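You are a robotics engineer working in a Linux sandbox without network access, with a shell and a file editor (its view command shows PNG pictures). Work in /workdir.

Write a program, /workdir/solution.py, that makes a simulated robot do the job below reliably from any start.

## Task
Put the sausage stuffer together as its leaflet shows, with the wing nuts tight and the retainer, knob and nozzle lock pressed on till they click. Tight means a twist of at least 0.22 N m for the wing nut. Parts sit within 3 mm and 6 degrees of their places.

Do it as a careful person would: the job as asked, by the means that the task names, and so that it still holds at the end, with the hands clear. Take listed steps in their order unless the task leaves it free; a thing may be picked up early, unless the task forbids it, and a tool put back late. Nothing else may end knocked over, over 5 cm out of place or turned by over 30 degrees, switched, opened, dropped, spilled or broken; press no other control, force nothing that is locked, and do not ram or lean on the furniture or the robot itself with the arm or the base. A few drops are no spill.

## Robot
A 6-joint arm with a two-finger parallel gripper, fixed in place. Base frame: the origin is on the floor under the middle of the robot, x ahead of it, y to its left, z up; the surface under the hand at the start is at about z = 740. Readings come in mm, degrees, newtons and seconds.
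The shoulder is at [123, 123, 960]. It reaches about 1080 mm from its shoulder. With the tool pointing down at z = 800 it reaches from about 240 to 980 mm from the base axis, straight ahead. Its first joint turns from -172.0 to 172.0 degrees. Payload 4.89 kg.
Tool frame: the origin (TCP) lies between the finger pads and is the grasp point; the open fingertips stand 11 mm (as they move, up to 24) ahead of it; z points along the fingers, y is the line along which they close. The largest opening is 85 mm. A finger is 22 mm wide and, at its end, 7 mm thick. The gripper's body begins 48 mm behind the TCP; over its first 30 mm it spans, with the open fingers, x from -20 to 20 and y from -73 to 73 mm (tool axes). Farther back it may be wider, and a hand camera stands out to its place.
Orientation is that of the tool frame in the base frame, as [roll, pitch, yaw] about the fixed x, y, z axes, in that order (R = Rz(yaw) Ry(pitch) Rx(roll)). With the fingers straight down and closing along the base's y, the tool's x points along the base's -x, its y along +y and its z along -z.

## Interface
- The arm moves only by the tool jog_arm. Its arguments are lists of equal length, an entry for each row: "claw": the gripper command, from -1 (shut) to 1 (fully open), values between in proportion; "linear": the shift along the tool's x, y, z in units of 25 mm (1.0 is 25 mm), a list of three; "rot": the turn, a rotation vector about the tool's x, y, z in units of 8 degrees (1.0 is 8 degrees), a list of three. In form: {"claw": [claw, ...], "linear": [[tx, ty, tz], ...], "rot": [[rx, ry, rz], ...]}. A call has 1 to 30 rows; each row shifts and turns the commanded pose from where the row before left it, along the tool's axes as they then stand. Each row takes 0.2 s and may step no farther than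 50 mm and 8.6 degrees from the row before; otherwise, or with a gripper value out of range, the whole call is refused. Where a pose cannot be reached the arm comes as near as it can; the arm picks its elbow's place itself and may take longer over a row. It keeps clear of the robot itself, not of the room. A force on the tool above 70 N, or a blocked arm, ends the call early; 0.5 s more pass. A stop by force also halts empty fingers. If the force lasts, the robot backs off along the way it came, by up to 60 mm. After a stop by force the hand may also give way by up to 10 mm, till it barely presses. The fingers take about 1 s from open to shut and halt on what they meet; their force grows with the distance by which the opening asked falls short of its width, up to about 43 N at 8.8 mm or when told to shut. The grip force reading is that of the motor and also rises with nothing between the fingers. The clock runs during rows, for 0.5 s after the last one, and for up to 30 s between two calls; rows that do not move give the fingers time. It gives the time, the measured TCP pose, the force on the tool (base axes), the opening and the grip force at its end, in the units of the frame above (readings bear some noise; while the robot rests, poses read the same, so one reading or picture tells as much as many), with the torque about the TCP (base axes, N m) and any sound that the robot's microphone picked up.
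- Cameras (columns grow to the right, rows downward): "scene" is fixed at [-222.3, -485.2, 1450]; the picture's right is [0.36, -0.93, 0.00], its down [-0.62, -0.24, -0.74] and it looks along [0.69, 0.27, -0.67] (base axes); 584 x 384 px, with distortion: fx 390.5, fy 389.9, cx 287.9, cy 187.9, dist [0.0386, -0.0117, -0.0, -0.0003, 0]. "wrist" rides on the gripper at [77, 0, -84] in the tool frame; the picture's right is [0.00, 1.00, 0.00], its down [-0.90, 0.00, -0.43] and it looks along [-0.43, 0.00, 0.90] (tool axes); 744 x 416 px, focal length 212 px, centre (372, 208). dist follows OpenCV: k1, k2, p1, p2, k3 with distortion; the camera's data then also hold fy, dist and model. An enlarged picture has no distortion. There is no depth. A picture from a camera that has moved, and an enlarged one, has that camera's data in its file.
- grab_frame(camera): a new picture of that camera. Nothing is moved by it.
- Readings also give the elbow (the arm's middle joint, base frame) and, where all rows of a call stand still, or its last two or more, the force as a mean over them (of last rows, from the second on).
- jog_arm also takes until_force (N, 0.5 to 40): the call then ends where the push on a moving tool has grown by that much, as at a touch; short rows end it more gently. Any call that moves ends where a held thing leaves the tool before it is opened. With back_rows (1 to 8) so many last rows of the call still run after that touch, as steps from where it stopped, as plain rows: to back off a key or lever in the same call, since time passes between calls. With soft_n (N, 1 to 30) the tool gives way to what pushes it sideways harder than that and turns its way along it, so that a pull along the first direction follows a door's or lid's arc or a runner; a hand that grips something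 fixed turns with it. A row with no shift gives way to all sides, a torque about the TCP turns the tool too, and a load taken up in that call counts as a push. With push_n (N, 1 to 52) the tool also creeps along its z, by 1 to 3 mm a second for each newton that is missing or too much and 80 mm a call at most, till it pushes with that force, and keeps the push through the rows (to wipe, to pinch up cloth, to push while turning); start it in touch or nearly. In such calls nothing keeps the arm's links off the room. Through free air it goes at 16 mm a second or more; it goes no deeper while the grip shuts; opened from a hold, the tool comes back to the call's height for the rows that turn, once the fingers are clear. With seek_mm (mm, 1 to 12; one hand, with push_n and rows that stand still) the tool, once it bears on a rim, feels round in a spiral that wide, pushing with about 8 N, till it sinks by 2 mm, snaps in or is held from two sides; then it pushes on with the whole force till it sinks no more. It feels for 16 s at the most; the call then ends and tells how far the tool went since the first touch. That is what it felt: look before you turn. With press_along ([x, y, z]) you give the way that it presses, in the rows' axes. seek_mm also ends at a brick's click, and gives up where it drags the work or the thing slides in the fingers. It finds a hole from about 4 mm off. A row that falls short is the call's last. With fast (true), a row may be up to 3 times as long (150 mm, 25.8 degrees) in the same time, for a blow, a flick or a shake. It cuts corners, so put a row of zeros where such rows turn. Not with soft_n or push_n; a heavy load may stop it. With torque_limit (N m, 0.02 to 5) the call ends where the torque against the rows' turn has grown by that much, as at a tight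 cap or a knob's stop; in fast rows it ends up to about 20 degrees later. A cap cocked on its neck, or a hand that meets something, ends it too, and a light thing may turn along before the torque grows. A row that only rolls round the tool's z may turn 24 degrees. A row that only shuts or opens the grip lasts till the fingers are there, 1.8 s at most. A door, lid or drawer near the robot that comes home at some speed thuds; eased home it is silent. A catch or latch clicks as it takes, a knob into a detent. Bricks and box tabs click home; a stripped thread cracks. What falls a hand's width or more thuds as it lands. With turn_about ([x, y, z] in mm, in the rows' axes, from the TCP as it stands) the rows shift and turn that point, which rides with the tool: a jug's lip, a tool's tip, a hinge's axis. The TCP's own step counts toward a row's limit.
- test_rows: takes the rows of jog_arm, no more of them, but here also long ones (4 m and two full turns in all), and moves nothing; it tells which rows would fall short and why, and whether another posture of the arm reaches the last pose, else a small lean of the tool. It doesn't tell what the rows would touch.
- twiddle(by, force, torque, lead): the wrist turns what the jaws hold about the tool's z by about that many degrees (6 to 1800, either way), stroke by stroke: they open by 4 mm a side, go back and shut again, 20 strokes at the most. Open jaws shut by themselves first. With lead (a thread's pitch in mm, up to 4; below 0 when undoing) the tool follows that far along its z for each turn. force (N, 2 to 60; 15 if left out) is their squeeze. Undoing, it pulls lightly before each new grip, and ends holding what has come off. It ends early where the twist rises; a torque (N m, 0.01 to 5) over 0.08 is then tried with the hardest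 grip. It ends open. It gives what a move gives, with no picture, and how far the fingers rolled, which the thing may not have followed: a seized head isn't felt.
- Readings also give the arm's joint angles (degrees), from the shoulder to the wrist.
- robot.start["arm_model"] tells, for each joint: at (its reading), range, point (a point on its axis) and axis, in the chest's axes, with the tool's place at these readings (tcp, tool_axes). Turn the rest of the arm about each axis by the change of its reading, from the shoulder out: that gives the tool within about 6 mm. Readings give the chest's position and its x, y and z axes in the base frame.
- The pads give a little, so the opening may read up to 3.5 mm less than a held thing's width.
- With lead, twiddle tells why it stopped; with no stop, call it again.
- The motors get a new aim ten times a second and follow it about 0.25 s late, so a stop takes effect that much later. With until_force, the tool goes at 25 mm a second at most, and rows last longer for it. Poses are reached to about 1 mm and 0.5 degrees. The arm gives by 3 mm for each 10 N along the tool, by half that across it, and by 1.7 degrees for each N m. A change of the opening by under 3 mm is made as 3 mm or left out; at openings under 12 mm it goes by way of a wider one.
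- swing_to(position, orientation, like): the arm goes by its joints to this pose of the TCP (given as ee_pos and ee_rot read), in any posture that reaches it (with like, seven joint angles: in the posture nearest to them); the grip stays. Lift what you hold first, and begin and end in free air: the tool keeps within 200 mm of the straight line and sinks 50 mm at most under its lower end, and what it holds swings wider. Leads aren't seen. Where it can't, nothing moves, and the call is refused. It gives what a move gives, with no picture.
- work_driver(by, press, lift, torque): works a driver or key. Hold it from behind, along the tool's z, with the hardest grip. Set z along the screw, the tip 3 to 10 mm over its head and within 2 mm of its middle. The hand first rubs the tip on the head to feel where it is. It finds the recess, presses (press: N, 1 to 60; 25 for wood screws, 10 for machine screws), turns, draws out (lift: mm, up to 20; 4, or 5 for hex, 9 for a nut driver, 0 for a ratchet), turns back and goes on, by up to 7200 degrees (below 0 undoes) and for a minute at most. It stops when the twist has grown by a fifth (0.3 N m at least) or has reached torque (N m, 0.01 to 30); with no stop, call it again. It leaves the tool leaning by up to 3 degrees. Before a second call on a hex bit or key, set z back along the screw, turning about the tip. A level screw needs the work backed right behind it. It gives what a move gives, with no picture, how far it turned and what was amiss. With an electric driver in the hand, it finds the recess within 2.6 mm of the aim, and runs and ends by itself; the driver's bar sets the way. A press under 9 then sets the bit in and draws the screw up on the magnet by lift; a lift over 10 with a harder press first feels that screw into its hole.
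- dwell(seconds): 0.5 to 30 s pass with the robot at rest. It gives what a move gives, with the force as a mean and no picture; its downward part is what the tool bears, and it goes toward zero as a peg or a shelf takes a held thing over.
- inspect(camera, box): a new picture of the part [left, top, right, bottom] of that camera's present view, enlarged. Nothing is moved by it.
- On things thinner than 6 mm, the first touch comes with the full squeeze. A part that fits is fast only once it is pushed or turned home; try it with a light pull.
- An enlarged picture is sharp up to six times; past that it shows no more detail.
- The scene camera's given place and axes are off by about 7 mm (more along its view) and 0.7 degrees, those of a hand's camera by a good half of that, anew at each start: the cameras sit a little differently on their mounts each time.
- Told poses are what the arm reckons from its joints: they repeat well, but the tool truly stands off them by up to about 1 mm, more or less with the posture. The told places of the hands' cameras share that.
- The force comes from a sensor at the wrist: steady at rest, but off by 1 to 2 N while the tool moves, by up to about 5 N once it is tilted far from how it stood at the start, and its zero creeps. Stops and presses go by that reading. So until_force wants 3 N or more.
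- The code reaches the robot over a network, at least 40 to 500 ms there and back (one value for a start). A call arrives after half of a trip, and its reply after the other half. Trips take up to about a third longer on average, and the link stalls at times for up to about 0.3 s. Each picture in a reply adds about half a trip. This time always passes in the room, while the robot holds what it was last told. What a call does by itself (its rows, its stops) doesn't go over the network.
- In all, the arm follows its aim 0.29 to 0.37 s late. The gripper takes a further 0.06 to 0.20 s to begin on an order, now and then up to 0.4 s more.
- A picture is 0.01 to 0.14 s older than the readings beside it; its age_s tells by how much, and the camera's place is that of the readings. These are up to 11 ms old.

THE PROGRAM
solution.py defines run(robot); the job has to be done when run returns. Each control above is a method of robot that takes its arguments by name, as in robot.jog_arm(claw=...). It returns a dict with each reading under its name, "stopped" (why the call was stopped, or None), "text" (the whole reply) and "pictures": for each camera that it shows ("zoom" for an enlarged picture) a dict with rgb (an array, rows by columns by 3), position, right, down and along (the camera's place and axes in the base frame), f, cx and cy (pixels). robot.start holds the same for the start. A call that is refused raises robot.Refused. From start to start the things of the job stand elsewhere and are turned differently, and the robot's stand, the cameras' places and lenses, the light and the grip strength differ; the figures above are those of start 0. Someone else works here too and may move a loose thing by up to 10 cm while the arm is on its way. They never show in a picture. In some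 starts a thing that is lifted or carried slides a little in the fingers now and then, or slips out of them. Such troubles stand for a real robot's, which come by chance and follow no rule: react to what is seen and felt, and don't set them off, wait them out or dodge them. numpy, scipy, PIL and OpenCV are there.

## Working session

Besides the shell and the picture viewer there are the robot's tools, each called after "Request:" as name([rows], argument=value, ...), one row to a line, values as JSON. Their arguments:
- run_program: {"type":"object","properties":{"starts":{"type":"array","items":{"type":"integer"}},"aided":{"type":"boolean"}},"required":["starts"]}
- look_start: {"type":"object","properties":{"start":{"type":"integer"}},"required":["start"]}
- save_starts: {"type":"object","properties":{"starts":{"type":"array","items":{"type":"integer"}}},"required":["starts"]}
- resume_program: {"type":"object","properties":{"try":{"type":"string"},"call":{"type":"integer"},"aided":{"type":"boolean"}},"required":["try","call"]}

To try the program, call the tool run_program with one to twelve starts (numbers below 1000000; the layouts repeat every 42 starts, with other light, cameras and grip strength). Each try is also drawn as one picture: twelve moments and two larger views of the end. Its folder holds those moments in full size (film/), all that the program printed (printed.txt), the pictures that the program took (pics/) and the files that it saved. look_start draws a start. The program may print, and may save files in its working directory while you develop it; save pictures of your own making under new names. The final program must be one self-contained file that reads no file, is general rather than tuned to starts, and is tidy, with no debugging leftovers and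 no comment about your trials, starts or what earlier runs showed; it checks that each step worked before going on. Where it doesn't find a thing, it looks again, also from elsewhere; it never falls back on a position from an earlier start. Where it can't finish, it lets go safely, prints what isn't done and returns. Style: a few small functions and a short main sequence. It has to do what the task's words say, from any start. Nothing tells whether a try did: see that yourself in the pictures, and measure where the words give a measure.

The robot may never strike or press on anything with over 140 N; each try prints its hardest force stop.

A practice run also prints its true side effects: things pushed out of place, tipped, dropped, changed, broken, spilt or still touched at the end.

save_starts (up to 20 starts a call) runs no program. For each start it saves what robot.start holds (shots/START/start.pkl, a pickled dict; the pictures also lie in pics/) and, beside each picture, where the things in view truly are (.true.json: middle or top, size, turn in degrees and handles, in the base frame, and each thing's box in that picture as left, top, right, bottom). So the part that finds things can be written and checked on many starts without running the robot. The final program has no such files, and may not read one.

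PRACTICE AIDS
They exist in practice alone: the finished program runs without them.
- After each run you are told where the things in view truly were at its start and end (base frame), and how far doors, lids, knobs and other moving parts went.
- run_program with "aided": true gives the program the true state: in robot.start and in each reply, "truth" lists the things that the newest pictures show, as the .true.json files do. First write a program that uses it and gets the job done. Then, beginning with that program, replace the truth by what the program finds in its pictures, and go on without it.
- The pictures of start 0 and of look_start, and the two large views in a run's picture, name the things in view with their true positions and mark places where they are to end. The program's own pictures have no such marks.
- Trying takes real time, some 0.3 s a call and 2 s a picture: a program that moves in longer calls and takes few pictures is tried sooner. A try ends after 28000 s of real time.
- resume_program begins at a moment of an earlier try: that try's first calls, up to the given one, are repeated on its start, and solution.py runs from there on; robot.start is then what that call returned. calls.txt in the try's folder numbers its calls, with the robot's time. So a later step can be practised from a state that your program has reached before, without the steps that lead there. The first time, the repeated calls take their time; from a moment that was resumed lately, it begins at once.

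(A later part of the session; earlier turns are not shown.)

```bash
cd /workdir/dev; cat ../runs/025_start5/printed.txt | grep -v '^ *$' | cut -c1-200 | grep -v stroke | grep -v tighten | head -330
```

```text
== 0 outlet cup 0.0 cpu 1
  #0 locate outlet cup 0.78 moved [ 0.  -0.   0.3] tilt 0.2 at [-240.8  -54.9   -5.1] TRUE-est [ 0.2 -0.1 -0.5] tilt 0/0
  plan True 1.3 w 58.6 tilt 0 origin in tool [ 0.    0.   27.12]
  at pick 8.0 [ 0.59 -0.14 -0.29] [0.1, -0.4, 0.3] 58.4 31.2
  #1 watch [0.81 0.76] slid 0.4 [ 0.1  0.   0.1  0.5 -0.8  0. ] gap 58.4 31.3 TRUE-est [ 0.2 -0.1 -0.3] tilt 0/0
  #2 watch [0.84 0.83] slid 0.2 [ 0.3 -0.  -0.2 -0.   0.1  0. ] gap 58.4 30.7 TRUE-est [-0.2 -0.2 -0.5] tilt 0/0
  #3 watch [0.87 0.82] slid 0.3 [ 0.3  0.  -0.3 -0.3  0.4 -0. ] gap 58.4 30.8 TRUE-est [0.1 0.5 0. ] tilt 0/0
  lower 86.2 off [ 0.68 -0.71] [-0.2, -0.1, -2.5] False None
  lower 28.9 off [ 0.08 -0.51] [-0.1, -0.5, -2.2] False None
  lower 11.6 off [ 0.18 -0.51] [-0.2, -0.3, -2.4] False None
  lower 0.3 off [ 0.2  -0.07] [0.6, -0.6, -0.6] False None
  #4 locate outlet cup 0.81 moved [-0.7  0.1  0. ] tilt 0.3 at [ 0.5 -0.5 -0. ] TRUE-est [-0.4  0.3 -0.4] tilt 0/0
  result [ 0.5  -0.54 -0.03] 0.5 0.4
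== 1 gasket 93.1 cpu 6
  #5 locate gasket 0.83 moved [ 0.   0.2 -0.7] tilt 0.7 at [-406.  -173.6    2. ] TRUE-est [-0.4 -0.2 -0.2] tilt 0/1
  plan True 7.0 w 52 tilt 0 origin in tool [ 0.   0.  21.7]
  at pick 1.2 [-0.48 -0.03 -4.15] [-0.3, -0.3, 0.6] 42.8 1.9
  #6 watch [0.83 0.78] slid 0.5 [ 0.2 -0.1  0.1 -0.5  0.4 -0. ] gap 42.8 1.8 TRUE-est [-0.3 -0.  -0.7] tilt 0/0
  #7 watch [0.81 0.75] slid 0.1 [-0.1 -0.   0.1 -0.2 -0.1  0. ] gap 42.8 1.5 TRUE-est [-0.4 -0.3 -0.3] tilt 0/0
  #8 watch [0.84 0.73] slid 0.5 [ 0.3  0.  -0.2  0.5  0.4 -0. ] gap 42.8 1.7 TRUE-est [-0.6 -0.2  0. ] tilt 0/0
  lower 5.4 off [-0.47  0.84] [0.6, 0.3, 1.7] True None
  #9 watch [0.68 0.81] slid 3.3 [-3.9  0.2  9.6  0.9 -3.8  0. ] gap 39.6 2.4 TRUE-est [-0.6 -0.1 -4.7] tilt 1/0
  lower -1.3 off [ 0.33 -0.39] [0.0, -0.3, 0.1] False None
  #10 locate gasket 0.91 moved [-0.5  0.1 -1.5] tilt 0.2 at [ 0.8 -0.5 30.6] TRUE-est [-0.1 -0.2  0.5] tilt 0/0
  result [ 0.3   0.06 -1.45] 1.5 0.2
== 2 plunger 160.7 cpu 11
  #11 locate plunger 0.82 moved [-0.3  0.1  0.3] tilt 0.1 at [-235.2   12.7   -5.1] TRUE-est [-0.3  0.2 -0.5] tilt 0/0
  plan True 0.6 w 12 tilt 6 origin in tool [ 15.96   0.   164.32]
  at pick 139.8 [-0.57 -0.28 -0.64] [0.5, 0.2, 0.4] 12.0 26.0
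  #12 watch [0.82 0.78] slid 0.5 [-0.2  0.4  0.   0.   0.1 -0. ] gap 12.0 26.0 TRUE-est [-0.4  0.1 -0.3] tilt 0/0
  #13 watch [0.85 0.8 ] slid 0.1 [ 0.1  0.  -0.2 -0.  -0.1  0. ] gap 12.0 26.0 TRUE-est [ 0.2  0.4 -0.4] tilt 0/0
Trying again: the plunger slipped out of the fingers.
  found 2 plunger 0.74 [-177. -163.    4.] 99
  #14 locate plunger 0.81 moved [-1.1 -0.   0.3] tilt 98.6 at [-247.8 -111.9   18.1] TRUE-est [ 0.8  0.  -0.4] tilt 99/99
  plan True 3.8 w 12 tilt 63 origin in tool [28.17  0.   55.22]
  at pick 12.1 [-0.3   0.47 -0.29] [1.3, 0.1, 1.2] 12.0 28.6
  #15 watch [0.83 0.78] slid 1.3 [-1.  -0.   1.8  0.1  0.1 -0. ] gap 12.0 28.7 TRUE-est [ 0.9 -0.3 -0.9] tilt 99/99
  #16 watch [0.76 0.71] slid 0.4 [-0.4 -0.2  0.4 -0.2  0.5  0.1] gap 12.0 28.4 TRUE-est [ 0.7  0.7 -0.9] tilt 99/99
  #17 watch [0.9  0.85] slid 0.5 [ 0.1 -0.3 -0.5 -0.1  0.1  0.1] gap 12.0 28.8 TRUE-est [ 1.  -1.  -0.6] tilt 1/0
  lower 12.7 off [-0.01  0.04] [0.6, 0.8, 0.1] False None
  lower 0.4 off [0.11 0.01] [0.3, 0.5, 2.8] False None
  #18 locate plunger 0.87 moved [ 0.3 -0.6 -0.1] tilt 0.0 at [ 0.5 -0.  36.9] TRUE-est [ 0.4 -0.  -0.3] tilt 0/0
  result [ 0.02  0.52 -0.07] 0.5 0.0
== 3 piston seal 325.9 cpu 69
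  #19 locate piston seal 0.89 moved [-0.5  0.1  0. ] tilt 0.7 at [-320.7 -177.2    2.6] TRUE-est [ 0.4  0.5 -0.2] tilt 0/1
  plan True 9.1 w 46 tilt 48 origin in tool [11.46 -0.   22.62]
  at pick 1.6 [-0.02  0.09 -4.96] [0.7, 0.9, 1.2] 36.4 3.5
  #20 watch [0.93 0.74] slid 0.5 [-1.1 -0.2  1.2 -0.3 -0.3  0.3] gap 36.4 3.3 TRUE-est [ 0.3 -0.6 -0.1] tilt 0/0
  #21 watch [0.93 0.78] slid 0.1 [ 0.1  0.  -0.1  0.   0.1 -0. ] gap 36.4 3.0 TRUE-est [ 0.6 -0.9 -0.7] tilt 0/0
  #22 watch [0.9 0.8] slid 0.4 [-0.1  0.1  0.2  0.   0.1 -0. ] gap 36.4 3.7 TRUE-est [ 0.1 -0.6 -0.6] tilt 0/0
  lower 125.4 off [-0.47  0.41] [0.7, 0.6, 1.4] False None
  lower 67.6 off [-0.65  0.58] [0.8, 0.8, 0.9] False None
  lower 12.4 off [-0.67  0.81] [0.6, 0.7, 1.1] False None
  lower 4.0 off [ 0.05 -0.52] [0.8, 0.9, 1.9] True None
  #23 watch [0.84 0.82] slid 1.1 [-1.   0.4  0.3 -0.   1.5  0. ] gap 45.6 31.5 TRUE-est [-0.7  0.1  0.6] tilt 2/0
  lower 5.1 off [-0.1   0.33] [0.9, 0.6, 2.7] True None
  #24 watch [0.89 0.82] slid 1.0 [-0.1 -0.6  0.2 -0.1  0.2  0.1] gap 45.6 32.2 TRUE-est [-1.2  0.5 -0. ] tilt 1/0
  lower 4.8 off [0.69 0.12] [1.1, 1.1, 2.3] True None
  lower 5.0 off [ 0.52 -0.94] [0.8, 0.8, 2.7] True None
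  lower 5.0 off [-0.58 -0.64] [1.3, 0.8, 2.9] True None
  lower 4.9 off [-0.59  0.32] [0.9, 0.8, 2.9] True None
  lower 4.9 off [-0.71  1.34] [0.8, 1.0, 2.5] True None
  lower 4.9 off [0.7  0.95] [0.8, 0.9, 1.8] True None
  #25 watch [0.87 0.85] slid 0.7 [-0.3 -0.6  0.5 -0.1  0.2  0.1] gap 45.6 31.8 TRUE-est [-1.   0.7 -0.3] tilt 1/0
  lower 4.5 off [1.54 0.69] [0.6, 0.7, 2.7] True None
  lower 5.0 off [ 1.73 -1.21] [0.9, 0.9, 1.9] True None
  lower 4.8 off [ 0.22 -2.3 ] [0.8, 0.8, 1.9] True None
  lower 5.1 off [-0.25 -1.86] [0.8, 1.0, 2.0] True None
  lower 5.0 off [-1.35 -0.86] [0.6, 1.2, 2.2] True None
  lower 5.0 off [-2.15  0.04] [0.8, 1.3, 1.8] True None
  #26 watch [0.88 0.82] slid 0.5 [-0.3 -0.4  0.5 -0.1  0.3  0.1] gap 45.6 32.1 TRUE-est [-1.4  0.9 -0.5] tilt 1/0
  lower 5.1 off [-1.73  0.92] [0.6, 1.0, 2.6] True None
  lower 4.9 off [0.06 1.95] [1.2, 1.2, 2.3] True None
  lower 4.7 off [1.06 1.65] [0.5, 1.0, 2.1] True None
  lower 4.7 off [1.26 1.85] [0.3, 0.8, 2.0] True None
Trying again: the piston seal does not go in.
  #27 locate piston seal 0.89 moved [-0.8  0.1 -3. ] tilt 0.6 at [-319.5 -178.9    2.7] TRUE-est [ 0.5  0.2 -0.3] tilt 0/1
  plan True 9.1 w 46 tilt 48 origin in tool [11.46  0.   22.62]
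  at pick 1.6 [-0.09 -0.25 -4.61] [1.4, 0.1, 3.7] 36.0 3.6
  #28 watch [0.93 0.72] slid 0.4 [-1.   0.   1.2 -0.  -0.2  0. ] gap 36.0 3.3 TRUE-est [ 0.8 -0.7 -0.2] tilt 0/0
  #29 watch [0.93 0.76] slid 0.2 [-0.1 -0.   0.1 -0.  -0.1  0. ] gap 36.0 2.7 TRUE-est [ 0.8 -0.8 -0.6] tilt 0/0
  #30 watch [0.93 0.79] slid 0.1 [-0.3 -0.   0.4  0.  -0.1 -0. ] gap 36.0 3.2 TRUE-est [ 0.2 -0.1 -0.8] tilt 0/0
  lower 128.6 off [-0.66  0.7 ] [0.5, 0.7, 0.9] False None
  lower 71.0 off [-0.44  0.28] [0.4, 0.9, 1.1] False None
  lower 13.3 off [-0.86  0.5 ] [0.7, 1.2, 1.0] False None
  lower 3.9 off [ 0.04 -0.74] [0.4, 0.8, 2.1] True None
  #31 watch [0.87 0.81] slid 1.2 [-0.6  0.2 -0.1  0.5  1.5 -0.5] gap 45.6 30.7 TRUE-est [-0.5  0.4  0.5] tilt 2/0
  lower 4.6 off [-0.44  0.27] [0.7, 0.9, 2.6] True None
  #32 watch [0.88 0.82] slid 0.7 [-0.7  0.2  0.9  0.1  0.  -0.1] gap 45.6 30.5 TRUE-est [-0.2  0.8 -0.5] tilt 1/0
  lower 4.2 off [1.16 0.31] [1.2, 1.4, 2.2] True None
  lower 4.6 off [ 0.85 -0.7 ] [0.8, 1.2, 2.0] True None
  lower 4.6 off [-0.14 -0.73] [0.7, 1.0, 2.8] True None
  lower 5.0 off [-1.02  0.09] [0.6, 0.8, 2.5] True None
  lower 4.5 off [0.18 1.02] [1.2, 1.2, 2.2] True None
  lower 4.3 off [0.56 1.21] [0.9, 1.2, 1.9] True None
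  #33 watch [0.9  0.84] slid 0.5 [-0.5  0.2  0.8 -0.1  0.2  0.1] gap 45.6 30.6 TRUE-est [ 0.   0.6 -0.6] tilt 1/0
  lower 4.2 off [ 2.26 -0.29] [0.3, 1.0, 2.0] True None
  lower 4.2 off [ 2.06 -0.69] [0.7, 1.5, 1.9] True None
  lower 4.7 off [ 1.16 -1.73] [0.7, 0.8, 2.6] True None
  lower 4.7 off [-0.52 -1.01] [0.7, 0.8, 2.6] True None
  lower 5.0 off [-1.85 -0.9 ] [1.1, 1.7, 2.1] True None
  lower 4.7 off [-1.82 -0.21] [0.8, 1.0, 2.3] True None
  #34 watch [0.88 0.81] slid 0.6 [-0.4 -0.1  0.5  0.   0.2 -0. ] gap 45.6 31.1 TRUE-est [-0.7 -0.1 -0.5] tilt 1/0
  lower 4.9 off [-1.74  1.37] [0.6, 0.7, 2.6] True None
  lower 4.3 off [-0.42  2.32] [0.9, 1.4, 2.1] True None
  lower 4.2 off [0.36 2.41] [0.5, 1.6, 1.7] True None
  lower 4.2 off [0.98 2.12] [0.3, 0.9, 2.0] True None
Trying again: the piston seal does not go in.
  #35 locate piston seal 0.90 moved [-0.2 -0.1 -2.7] tilt 0.4 at [-319.5 -178.1    2.7] TRUE-est [-0.1 -0.2 -0.3] tilt 0/0
  plan True 9.1 w 46 tilt 48 origin in tool [11.46  0.   22.62]
  at pick 1.6 [-0.59  0.11 -3.69] [-0.2, 1.7, 2.8] 36.0 4.1
  #36 watch [0.93 0.7 ] slid 0.5 [-1.4  0.2  1.3  0.1 -0.2 -0.1] gap 36.0 3.6 TRUE-est [ 0.1  0.1 -0.1] tilt 0/0
  #37 watch [0.93 0.74] slid 0.1 [ 0.1 -0.  -0.1  0.   0.  -0. ] gap 35.6 3.5 TRUE-est [0.1 0.2 0.5] tilt 0/0
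  #38 watch [0.89 0.76] slid 0.1 [-0.  -0.   0.1  0.1  0.1 -0.1] gap 36.0 3.4 TRUE-est [-0.2  0.4 -0.7] tilt 0/0
  lower 127.5 off [-0.75  1.07] [0.5, 0.9, 0.8] False None
  lower 69.7 off [-0.75 -0.03] [0.6, 1.2, 1.1] False None
  lower 12.9 off [-0.25  1.17] [0.7, 1.6, 0.9] False None
  lower 3.1 off [0.14 0.06] [0.4, 0.8, 2.1] True None
  #39 watch [0.89 0.69] slid 0.6 [ 1.3 -0.2 -2.2 -0.2  0.7  0.2] gap 46.0 31.9 TRUE-est [-0.7  0.6  1.4] tilt 0/0
  lower 3.2 off [ 1.19 -0.24] [1.0, 1.1, 1.9] True None
  lower 3.1 off [ 0.75 -1.23] [0.0, 0.9, 1.6] True None
  lower 2.9 off [-0.27 -0.75] [0.6, 0.9, 1.4] True None
  lower 2.9 off [-1.07  0.35] [0.3, 0.6, 1.5] True None
  lower 3.0 off [-0.24  1.24] [0.5, 0.5, 1.9] True None
  lower 3.1 off [0.41 1.09] [0.9, 0.5, 2.1] True None
  #40 watch [0.87 0.71] slid 0.6 [-0.4 -0.2  0.1 -0.3  0.2  0.3] gap 46.0 32.1 TRUE-est [-0.2  0.6  0.9] tilt 0/0
  lower 3.1 off [ 2.38 -0.05] [0.0, 1.2, 1.7] True None
  lower 2.7 off [ 0.72 -1.75] [0.1, 0.7, 1.6] True None
  lower 2.7 off [ 0.62 -2.55] [0.6, 0.7, 1.9] True None
  lower 2.8 off [-0.44 -2.32] [0.6, 1.0, 2.0] True None
  lower 2.9 off [-1.53 -1.76] [0.9, 1.4, 1.7] True None
  lower 3.0 off [-2.43 -0.16] [0.9, 1.6, 1.7] True None
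  #41 watch [0.9 0.7] slid 0.5 [ 1.3 -0.2 -2.2 -0.2  0.8  0.2] gap 46.0 31.4 TRUE-est [-0.4  0.3  0.7] tilt 0/0
  lower 3.1 off [-1.92  2.05] [0.8, 0.7, 2.0] True None
  lower 3.2 off [-1.13  1.64] [0.5, 1.1, 1.5] True None
  lower 3.1 off [0.84 2.01] [0.1, 0.9, 1.3] True None
  lower 2.9 off [1.64 1.11] [0.5, 1.0, 1.3] True None
Trying again: the piston seal does not go in.
  found 0 piston seal 0.87 [-94. -39.   3.] 0
  #42 locate piston seal 0.88 moved [-0.2  0.3 -0.4] tilt 0.1 at [-94.2 -39.3  -0.3] TRUE-est [ 0.1  0.2 -0.2] tilt 0/0
  plan True 9.5 w 46 tilt 48 origin in tool [11.46 -0.   22.62]
  at pick 1.6 [-1.2  -0.04 -0.83] [0.5, 0.8, 2.3] 35.6 4.2
  #43 watch [0.86 0.77] slid 0.9 [-0.5 -0.5  0.6  0.2 -0.3 -0.3] gap 35.6 3.9 TRUE-est [-0.1 -0.1 -0.7] tilt 0/0
  #44 watch [0.9  0.82] slid 0.8 [-0.8  0.6  1.3 -0.2  0.2  0.2] gap 35.6 3.9 TRUE-est [-0.4 -0.1  0. ] tilt 0/0
  #45 watch [0.93 0.83] slid 0.7 [-0.9  0.6  1.4 -0.2  0.2  0.2] gap 35.6 4.3 TRUE-est [ 0.4  0.4 -0.9] tilt 0/0
  lower 126.5 off [-1.03  0.25] [0.9, 1.5, 0.8] False None
  lower 68.1 off [-0.63  0.45] [0.7, 1.4, 0.8] False None
  lower 13.3 off [-0.03 -0.95] [0.4, 1.2, 0.9] False None
  lower 0.8 off [0.43 0.14] [0.8, 0.7, 4.4] False None
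  #46 locate piston seal 0.81 moved [-0.2 -0.2 -0.3] tilt 3.8 at [ 0.3  0.4 44.7] TRUE-est [-0.9  0.  -0.1] tilt 0/4
  result [ 0.43  0.16 -0.28] 0.4 3.8
== 4 retainer disc 1025.6 cpu 94
  #47 locate retainer disc 0.87 moved [-0.7  0.3 -0.1] tilt 0.4 at [-226.1 -217.3   -4.9] TRUE-est [ 0.7 -0.  -1.1] tilt 0/0
  plan True 6.7 w 44 tilt 42 origin in tool [12.38  0.   22.89]
  at pick 2.3 [-0.2  -0.06  0.3 ] [1.1, 0.9, 0.8] 42.8 30.9
  #48 watch [0.89 0.84] slid 0.5 [-0.2 -0.1 -0.6  0.  -0.1 -0. ] gap 42.8 31.1 TRUE-est [0.7 0.1 0.4] tilt 0/0
  #49 watch [0.86 0.59] slid 0.0 [-0.1 -0.   0.1 -0.  -0.   0. ] gap 42.8 31.3 TRUE-est [ 0.7 -0.2 -0.4] tilt 0/0
  #50 watch [0.92 0.87] slid 0.1 [-0.2  0.   0.3 -0.  -0.1  0. ] gap 42.8 31.5 TRUE-est [ 0.6 -0.6 -0.3] tilt 0/0
  lower 121.5 off [ 1.01 -0.15] [0.8, 1.1, 0.8] False None
  lower 63.9 off [ 0.91 -1.25] [0.6, 0.9, 0.5] False None
  lower 12.6 off [1.41 0.25] [0.6, 1.1, 1.0] False None
  lower 0.9 off [0.42 0.4 ] [0.7, 1.3, 1.6] True None
  press 0.8 [0.8, 1.3, 5.1] None
  press 0.7 [0.6, 1.0, 7.1] None
  press 0.8 [0.6, 1.3, 9.0] None
  press 0.7 [0.4, 1.3, 12.9] None
  press 0.6 [0.6, 1.5, 14.7] None
  press -0.4 [-0.9, 1.2, 16.6] snap
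  #51 locate retainer disc 0.90 moved [ 0.1 -0.4  0.4] tilt 0.8 at [ 0.3  0.7 51.4] TRUE-est [-0.2  0.2 -0.3] tilt 0/1
  result [0.68 0.24 0.38] 0.8 0.8
== 5 barrel 1132.0 cpu 105
  #52 locate barrel 0.81 moved [-0.   0.4 -0.3] tilt 0.2 at [-358.8   14.7   -5.6] TRUE-est [ 0.   0.3 -0.1] tilt 0/0
  plan True 2.7 w 52 tilt 24 origin in tool [ 38.35  -0.   101.66]
  at pick 85.7 [ 0.02 -0.35 -0.43] [0.5, 0.9, 0.5] 52.0 30.8
  #53 watch [0.87 0.76] slid 0.4 [ 0.3  0.2 -0.1 -0.1 -0.   0. ] gap 52.0 30.4 TRUE-est [ 0.2  0.7 -0.3] tilt 0/0
  #54 watch [0.85 0.74] slid 0.0 [ 0. -0. -0.  0. -0. -0.] gap 52.0 31.2 TRUE-est [0.1 1.  0. ] tilt 0/0
  #55 watch [0.82 0.77] slid 0.1 [ 0.1 -0.  -0.1 -0.   0.1  0. ] gap 52.0 30.7 TRUE-est [ 0.5  0.9 -0.7] tilt 0/0
  lower 135.5 off [-0.79 -0.41] [-0.3, 0.6, -1.8] False None
  lower 78.3 off [ 0.41 -0.51] [-0.2, 0.8, -1.7] False None
  lower 21.0 off [-0.39 -1.31] [-0.3, 0.7, -1.9] False None
  lower 7.0 off [ 0.39 -0.82] [-0.3, 0.7, -1.4] True None
  #56 watch [0.84 0.78] slid 0.6 [ 0.3 -0.1  0.1  0.1  0.5 -0.1] gap 52.0 31.2 TRUE-est [ 0.2  0.4 -0.9] tilt 0/0
  lower 0.1 off [ 0.64 -0.53] [-0.9, 0.9, 0.7] False None
  #57 locate barrel 0.85 moved [0.4 0.4 0.1] tilt 0.2 at [-0.3  0.4 37.1] TRUE-est [-0.5 -0.5 -0.5] tilt 0/0
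  result [-0.74  0.9   0.1 ] 1.2 0.2
== 6 cross head 1234.4 cpu 113
  #58 locate cross head 0.92 moved [-0.7 -0.   0.4] tilt 1.7 at [-429.2  -86.1   -5.1] TRUE-est [ 0.2  0.4 -0.6] tilt 0/2
  plan True 2.8 w 48 tilt 6 origin in tool [-1.25  0.   25.2 ]
  at pick 3.2 [-0.23  0.2  -0.29] [0.0, 0.1, 0.0] 48.0 30.4
  #59 watch [0.97 0.92] slid 0.8 [-0.2  0.1  1.3 -1.  -0.3 -0.1] gap 48.0 31.3 TRUE-est [ 0.6  0.2 -1.2] tilt 0/2
  #60 watch [0.97 0.92] slid 0.0 [ 0.   0.   0.  -0.2 -0.  -0. ] gap 48.0 30.8 TRUE-est [ 0.7 -0.1 -1. ] tilt 0/2
  #61 watch [0.9  0.84] slid 0.8 [ 0.4 -0.1 -0.2  3.9  0.1  0.4] gap 48.0 30.9 TRUE-est [-0.2 -0.  -1.8] tilt 1/0
  lower 15.2 off [-0.81  0.15] [0.5, 0.2, -1.9] False None
  lower 1.4 off [-0.05 -0.18] [0.6, 0.1, -1.8] True None
  #62 locate cross head 0.88 moved [ 0.1  0.  -0.1] tilt 0.5 at [  0.1   0.2 156.9] TRUE-est [ 0.  -0.2 -0.3] tilt 0/1
  result [ 0.1   0.16 -0.13] 0.3 0.6
== 7 guide bush 1303.3 cpu 115
  #63 locate guide bush 0.93 moved [-0.4  0.2  0.4] tilt 0.2 at [287.2  74.5  -4.8] TRUE-est [ 0.4  0.3 -0.9] tilt 0/0
  plan True 2.6 w 30 tilt 0 origin in tool [ 0.    0.   35.94]
  at pick 12.3 [-0.17 -0.08 -0.3 ] [0.1, 0.2, 0.4] 30.0 29.5
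  #64 watch [0.94 0.89] slid 0.2 [ 0.1 -0.1 -0.4 -0.2 -0.1  0. ] gap 30.0 28.9 TRUE-est [-0.6  0.3 -0.5] tilt 0/0
  #65 watch [0.94 0.89] slid 0.0 [-0.1  0.   0.1 -0.  -0.1  0. ] gap 30.0 29.4 TRUE-est [-0.2  0.3  0.4] tilt 0/0
  #66 watch [0.94 0.89] slid 0.1 [ 0.2 -0.  -0.2  0.1  0.3 -0. ] gap 30.0 29.6 TRUE-est [-0.4  0.4 -0.1] tilt 0/0
  lower 12.5 off [-0.11 -0.97] [0.3, 0.2, -0.2] False None
  lower -0.0 off [-0.21  0.13] [0.1, -0.1, 1.5] False None
  #67 locate guide bush 0.92 moved [-0.   0.2  0.3] tilt 0.0 at [ -0.1  -0.4 159.3] TRUE-est [ 0.3  0.3 -0.2] tilt 0/0
  result [-0.09 -0.35  0.28] 0.5 0.0
== 8 washer 1369.5 cpu 118
  #68 locate washer 0.94 moved [-0.1  0.   0.8] tilt 0.8 at [ 270.1 -175.3    3.3] TRUE-est [-0.   0.5 -0.9] tilt 0/1
  plan True 5.1 w 24 tilt 0 origin in tool [ 0.    0.   21.04]
  at pick -3.0 [-0.02  0.25 -0.09] [0.2, 0.3, 0.4] 24.0 30.5
  #69 watch [0.94 0.89] slid 0.6 [ 0.  -0.1 -0.9  0.3 -0.3 -0. ] gap 24.0 30.8 TRUE-est [0.1 0.5 0.9] tilt 0/0
  #70 watch [0.94 0.89] slid 0.0 [ 0.1  0.  -0.1 -0.1  0.1  0. ] gap 24.0 30.8 TRUE-est [0.1 0.6 0.1] tilt 0/0
  #71 watch [0.97 0.92] slid 0.0 [-0.   0.  -0.  -0.1 -0.1 -0. ] gap 24.0 30.3 TRUE-est [-0.1  0.1  0.7] tilt 0/0
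  lower -1.6 off [0.23 0.04] [0.4, 0.9, 0.0] False None
  #72 locate washer 0.93 moved [-0.2  0.   0.4] tilt 1.0 at [ 61.9   0.  169.4] TRUE-est [-0.1  0.4 -0.3] tilt 0/1
  result [-0.09  0.    0.43] 0.4 1.0
== 9 washer 1425.4 cpu 120
  #73 locate washer 0.94 moved [-0.6  0.1  0.3] tilt 2.3 at [ 200.3 -175.4    3.6] TRUE-est [-0.4  0.1 -1.2] tilt 0/2
  plan True 5.1 w 24 tilt 0 origin in tool [ 0.    0.   20.54]
  at pick -3.5 [-0.34 -0.2   0.03] [0.3, 0.3, 0.2] 24.0 29.2
  #74 watch [0.94 0.89] slid 0.5 [-0.  -0.1 -0.7 -0.1 -0.1  0. ] gap 24.0 28.7 TRUE-est [-0.  -0.1  0.7] tilt 0/0
  #75 watch [0.95 0.9 ] slid 0.0 [ 0.2  0.  -0.2 -0.1  0.3 -0. ] gap 24.0 29.4 TRUE-est [0.1 0.5 0.2] tilt 0/0
  #76 watch [0.96 0.91] slid 0.1 [-0.2  0.   0.2 -0.4 -0.2  0. ] gap 24.0 29.0 TRUE-est [ 0.1 -0.1  0.6] tilt 0/0
  lower -1.7 off [-0.16 -0.25] [0.2, 0.4, 0.1] False None
  #77 locate washer 0.95 moved [-0.   0.2  0.8] tilt 0.7 at [-61.8  -0.1 169.8] TRUE-est [-0.5 -0.2 -0.7] tilt 0/1
  result [ 0.18 -0.11  0.78] 0.8 0.7
== 10 wing nut 1485.4 cpu 123
  !! MOVED washer [ 691. -425.  926.] [ 778. -338.  926.] tilt 0 t 1500.7 hand [ 630. -621.  835.]
  !! MOVED washer [ 778. -338.  926.] [ 691. -425.  926.] tilt 0 t 1500.7 hand [ 630. -621.  835.]
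  !! MOVED washer [ 691. -425.  926.] [ 778. -338.  926.] tilt 0 t 1504.3 hand [ 680. -511.  946.]
  !! MOVED washer [ 778. -338.  926.] [ 691. -425.  926.] tilt 0 t 1504.3 hand [ 680. -511.  946.]
  !! MOVED washer [ 691. -425.  926.] [ 778. -338.  926.] tilt 0 t 1507.6 hand [ 655. -567.  818.]
  !! MOVED washer [ 778. -338.  926.] [ 691. -425.  926.] tilt 0 t 1507.6 hand [ 655. -567.  818.]
  #78 locate wing nut 0.84 moved [-1.3 -2.2 -0.7] tilt 90.9 at [193.6  61.3   2.9] TRUE-est [ 0.5 -0.   0. ] tilt 90/91
  plan False 1.9 w 20.4 tilt 1 origin in tool [ 0.   10.2  19.23]
  !! MOVED washer [ 691. -425.  926.] [ 778. -338.  926.] tilt 0 t 1521.4 hand [ 650. -567.  806.]
  !! MOVED washer [ 778. -338.  926.] [ 691. -425.  926.] tilt 0 t 1521.4 hand [ 650. -567.  806.]
  at pick 3.2 [ 0.19 -0.55 -3.6 ] [1.5, 0.6, 3.8] 20.8 31.1
  !! MOVED washer [ 691. -425.  926.] [ 778. -338.  926.] tilt 0 t 1535.3 hand [ 651. -567.  774.]
  !! MOVED washer [ 778. -338.  926.] [ 691. -425.  926.] tilt 0 t 1535.3 hand [ 651. -567.  774.]
  #79 watch [0.87 0.76] slid 0.7 [-3.3  0.3  4.6 -1.1  0.  -0.6] gap 20.8 31.0 TRUE-est [ 0.1  0.1 -0.6] tilt 90/91
  !! MOVED washer [ 691. -425.  926.] [ 778. -338.  926.] tilt 0 t 1539.7 hand [ 651. -566.  791.]
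  !! MOVED washer [ 778. -338.  926.] [ 691. -425.  926.] tilt 0 t 1539.7 hand [ 651. -566.  791.]
  #80 watch [0.86 0.84] slid 0.6 [ 1.6 -0.1 -1.7  1.5 -0.  -0.9] gap 20.8 31.3 TRUE-est [ 0.8  0.  -1. ] tilt 91/91
  !! MOVED washer [ 691. -425.  926.] [ 778. -338.  926.] tilt 0 t 1549.9 hand [ 647. -561.  791.]
  !! MOVED washer [ 778. -338.  926.] [ 691. -425.  926.] tilt 0 t 1549.9 hand [ 647. -561.  791.]
  #81 watch [0.81 0.77] slid 0.7 [-0.3  0.   1.1  0.6 -0.  -0.7] gap 20.8 30.8 TRUE-est [-0.7  0.6 -0.3] tilt 91/91
  lower 0.1 off [ 0.43 -0.23] [0.5, 0.7, 0.4] True None
  !! MOVED washer [ 691. -425.  926.] [ 778. -338.  926.] tilt 0 t 1576.9 hand [ 700. -526.  951.]
  !! MOVED washer [ 778. -338.  926.] [ 691. -425.  926.] tilt 0 t 1576.9 hand [ 700. -526.  951.]
  !! MOVED washer [ 691. -425.  926.] [ 778. -338.  926.] tilt 0 t 1579.8 hand [ 643. -546.  916.]
  !! MOVED washer [ 778. -338.  926.] [ 691. -425.  926.] tilt 0 t 1579.8 hand [ 643. -546.  916.]
  #82 locate wing nut 0.75 moved [ 0.3 -0.7 -0.4] tilt 97.3 at [194.1  75.3   4.1] TRUE-est [-0.2  1.  -0.2] tilt 90/97
  plan False 11.1 w 38 tilt 49 origin in tool [ 5.88 -0.   29.36]
  !! MOVED washer [ 691. -425.  926.] [ 778. -338.  926.] tilt 0 t 1584.0 hand [ 643. -547.  904.]
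  !! MOVED washer [ 778. -338.  926.] [ 691. -425.  926.] tilt 0 t 1584.0 hand [ 643. -547.  904.]
  at pick 1.3 [ 0.8  -0.6  -1.06] [0.6, 1.9, 3.7] 38.0 30.2
  !! MOVED washer [ 691. -425.  926.] [ 778. -338.  926.] tilt 0 t 1601.4 hand [ 643. -548.  775.]
  !! MOVED washer [ 778. -338.  926.] [ 691. -425.  926.] tilt 0 t 1601.4 hand [ 643. -548.  775.]
  #83 watch [0.84 0.78] slid 1.3 [-5.  -0.2  6.3 -0.7 -4.8  0.7] gap 38.0 30.7 TRUE-est [-0.5 -0.2 -1.9] tilt 90/97
  !! MOVED washer [ 691. -425.  926.] [ 778. -338.  926.] tilt 0 t 1605.7 hand [ 643. -548.  789.]
  !! MOVED washer [ 778. -338.  926.] [ 691. -425.  926.] tilt 0 t 1605.7 hand [ 643. -548.  789.]
  #84 watch [0.86 0.8 ] slid 0.8 [-1.3  0.4  2.1 -0.9  1.2  0.8] gap 38.0 30.6 TRUE-est [-0.  -0.3 -2.5] tilt 90/97
  !! MOVED washer [ 691. -425.  926.] [ 778. -338.  926.] tilt 0 t 1612.7 hand [ 630. -566.  789.]
  !! MOVED washer [ 778. -338.  926.] [ 691. -425.  926.] tilt 0 t 1612.7 hand [ 630. -566.  789.]
  #85 watch [0.91 0.86] slid 0.4 [ 1.2 -0.2 -1.8 -0.8 -0.9  0.8] gap 38.0 31.1 TRUE-est [1.7 0.4 0.1] tilt 7/0
  lower 0.8 off [-0.01  0.26] [1.3, 0.6, 0.9] True None
  !! MOVED washer [ 691. -425.  926.] [ 778. -338.  926.] tilt 0 t 1629.2 hand [ 698. -531.  850.]
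  !! MOVED washer [ 778. -338.  926.] [ 691. -425.  926.] tilt 0 t 1629.2 hand [ 698. -531.  850.]
  !! MOVED washer [ 691. -425.  926.] [ 778. -338.  926.] tilt 0 t 1632.5 hand [ 595. -592.  826.]
  !! MOVED washer [ 778. -338.  926.] [ 691. -425.  926.] tilt 0 t 1632.5 hand [ 595. -592.  826.]
  !! MOVED washer [ 691. -425.  926.] [ 778. -338.  926.] tilt 0 t 1635.5 hand [ 646. -562.  827.]
  !! MOVED washer [ 778. -338.  926.] [ 691. -425.  926.] tilt 0 t 1635.5 hand [ 646. -562.  827.]
  #86 locate wing nut 0.81 moved [2.9 0.9 0.5] tilt 0.7 at [187.2  66.2  -4.7] TRUE-est [-0.4 -0.2 -0.6] tilt 0/1
  plan True 1.4 w 5 tilt 0 origin in tool [ 0.    0.   36.39]
  !! MOVED washer [ 691. -425.  926.] [ 778. -338.  926.] tilt 0 t 1639.0 hand [ 649. -560.  786.]
  !! MOVED washer [ 778. -338.  926.] [ 691. -425.  926.] tilt 0 t 1639.0 hand [ 649. -560.  786.]
  at pick 12.0 [-0.09  0.22  0.22] [-0.2, 0.6, 0.0] 4.8 29.3
  !! MOVED washer [ 691. -425.  926.] [ 778. -338.  926.] tilt 0 t 1649.4 hand [ 649. -561.  787.]
  !! MOVED washer [ 778. -338.  926.] [ 691. -425.  926.] tilt 0 t 1649.4 hand [ 649. -561.  787.]
  #87 watch [0.79 0.44] slid 0.6 [ 0.8  0.  -1.9 -0.1  0.4 -0. ] gap 4.8 29.4 TRUE-est [-0.4 -0.2  0.8] tilt 0/0
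  !! MOVED washer [ 691. -425.  926.] [ 778. -338.  926.] tilt 0 t 1653.7 hand [ 649. -560.  802.]
  !! MOVED washer [ 778. -338.  926.] [ 691. -425.  926.] tilt 0 t 1653.7 hand [ 649. -560.  802.]
  #88 watch [0.79 0.56] slid 0.2 [-0.3 -0.   0.4 -0.1 -0.1  0. ] gap 4.8 29.9 TRUE-est [-0.2  0.7  0.5] tilt 0/0
  !! MOVED washer [ 691. -425.  926.] [ 778. -338.  926.] tilt 0 t 1657.9 hand [ 690. -425.  992.]
  !! MOVED washer [ 778. -338.  926.] [ 691. -425.  926.] tilt 0 t 1657.9 hand [ 690. -425.  992.]
  #89 watch [0.82 0.7 ] slid 0.2 [-0.1 -0.1  0.2  0.   0.  -0. ] gap 4.8 29.5 TRUE-est [-0.3  0.3 -0.1] tilt 0/0
  lower -1.5 off [ 0.26 -0.05] [0.1, 0.6, -0.2] False None
  nut at [ 61.78  -0.13 179.64] 15.6
  !! MOVED washer [ 691. -425.  926.] [ 778. -338.  926.] tilt 0 t 1848.9 hand [ 751. -424.  996.]
  !! MOVED washer [ 778. -338.  926.] [ 691. -425.  926.] tilt 0 t 1848.9 hand [ 751. -424.  996.]
  !! MOVED washer [ 691. -425.  926.] [ 778. -338.  926.] tilt 0 t 1852.3 hand [ 631. -426.  997.]
  !! MOVED washer [ 778. -338.  926.] [ 691. -425.  926.] tilt 0 t 1852.3 hand [ 631. -426.  997.]
  !! MOVED washer [ 691. -425.  926.] [ 778. -338.  926.] tilt 0 t 1855.3 hand [ 690. -425.  996.]
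  !! MOVED washer [ 778. -338.  926.] [ 691. -425.  926.] tilt 0 t 1855.3 hand [ 690. -425.  996.]
  #90 locate wing nut 0.89 moved [-0.2 -0.1  0.8] tilt 0.5 at [ 61.9  -0.3 172.8] TRUE-est [ 0.2  0.2 -0.1] tilt 0/1
  result [-0.1  -0.3   0.81] 0.9 0.5
== 11 wing nut 1855.3 cpu 137
  !! MOVED washer [ 691. -425.  926.] [ 778. -338.  926.] tilt 0 t 1869.5 hand [ 338. -452.  814.]
  !! MOVED washer [ 778. -338.  926.] [ 691. -425.  926.] tilt 0 t 1869.5 hand [ 338. -452.  814.]
  !! MOVED washer [ 691. -425.  926.] [ 778. -338.  926.] tilt 0 t 1872.9 hand [ 451. -492.  813.]
  !! MOVED washer [ 778. -338.  926.] [ 691. -425.  926.] tilt 0 t 1872.9 hand [ 451. -492.  813.]
  !! MOVED washer [ 691. -425.  926.] [ 778. -338.  926.] tilt 0 t 1875.8 hand [ 395. -472.  814.]
  !! MOVED washer [ 778. -338.  926.] [ 691. -425.  926.] tilt 0 t 1875.8 hand [ 395. -472.  814.]
  #91 locate wing nut 0.71 moved [-2.5  0.5 -1. ] tilt 97.5 at [ 328.5 -169.6    3.4] TRUE-est [-0.2  0.6  0.9] tilt 90/97
  plan False 4.2 w 20.4 tilt 8 origin in tool [  3.05 -10.2   20.59]
  !! MOVED washer [ 691. -425.  926.] [ 778. -338.  926.] tilt 0 t 1883.4 hand [ 390. -483.  790.]
  !! MOVED washer [ 778. -338.  926.] [ 691. -425.  926.] tilt 0 t 1883.4 hand [ 390. -483.  790.]
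  at pick 4.4 [-0.09 -0.23 -0.11] [0.6, 0.4, 0.1] 20.8 31.0
  !! MOVED washer [ 691. -425.  926.] [ 778. -338.  926.] tilt 0 t 1897.4 hand [ 390. -483.  777.]
  !! MOVED washer [ 778. -338.  926.] [ 691. -425.  926.] tilt 0 t 1897.4 hand [ 390. -483.  777.]
  #92 watch [0.83 0.82] slid 0.7 [-1.3  0.3  1.5 -1.8 -0.   0.6] gap 20.8 30.7 TRUE-est [-0.1  0.8  1.8] tilt 98/97
  !! MOVED washer [ 691. -425.  926.] [ 778. -338.  926.] tilt 0 t 1901.7 hand [ 390. -483.  796.]
  !! MOVED washer [ 778. -338.  926.] [ 691. -425.  926.] tilt 0 t 1901.7 hand [ 390. -483.  796.]
  #93 watch [0.77 0.71] slid 0.9 [-2.7 -0.1  3.4  2.   0.1  1. ] gap 20.8 31.0 TRUE-est [-0.2  0.6  1.8] tilt 98/97
  !! MOVED washer [ 691. -425.  926.] [ 778. -338.  926.] tilt 0 t 1907.2 hand [ 432. -523.  796.]
  !! MOVED washer [ 778. -338.  926.] [ 691. -425.  926.] tilt 0 t 1907.2 hand [ 432. -523.  796.]
  #94 watch [0.87 0.79] slid 0.7 [-0.5  0.3  0.2 -2.2 -0.1 -2.5] gap 20.8 31.1 TRUE-est [-1.   0.5  1.7] tilt 97/97
  lower -1.0 off [-0.34  0.67] [0.6, 0.4, -0.2] False None
  !! MOVED washer [ 691. -425.  926.] [ 778. -338.  926.] tilt 0 t 1935.5 hand [ 396. -577.  812.]
  !! MOVED washer [ 778. -338.  926.] [ 691. -425.  926.] tilt 0 t 1935.5 hand [ 396. -577.  812.]
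  !! MOVED washer [ 691. -425.  926.] [ 778. -338.  926.] tilt 0 t 1938.7 hand [ 437. -465.  813.]
  !! MOVED washer [ 778. -338.  926.] [ 691. -425.  926.] tilt 0 t 1938.7 hand [ 437. -465.  813.]
  !! MOVED washer [ 691. -425.  926.] [ 778. -338.  926.] tilt 0 t 1941.6 hand [ 416. -520.  812.]
  !! MOVED washer [ 778. -338.  926.] [ 691. -425.  926.] tilt 0 t 1941.6 hand [ 416. -520.  812.]
  #95 locate wing nut 0.80 moved [ 0.5 -0.7 -2.6] tilt 89.8 at [ 310.5 -101.     2.2] TRUE-est [-0.6  0.4  0.7] tilt 90/90
  plan False 9.9 w 38 tilt 66 origin in tool [-1.03  0.   30.16]
  !! MOVED washer [ 691. -425.  926.] [ 778. -338.  926.] tilt 0 t 1945.6 hand [ 418. -521.  784.]
  !! MOVED washer [ 778. -338.  926.] [ 691. -425.  926.] tilt 0 t 1945.6 hand [ 418. -521.  784.]
```

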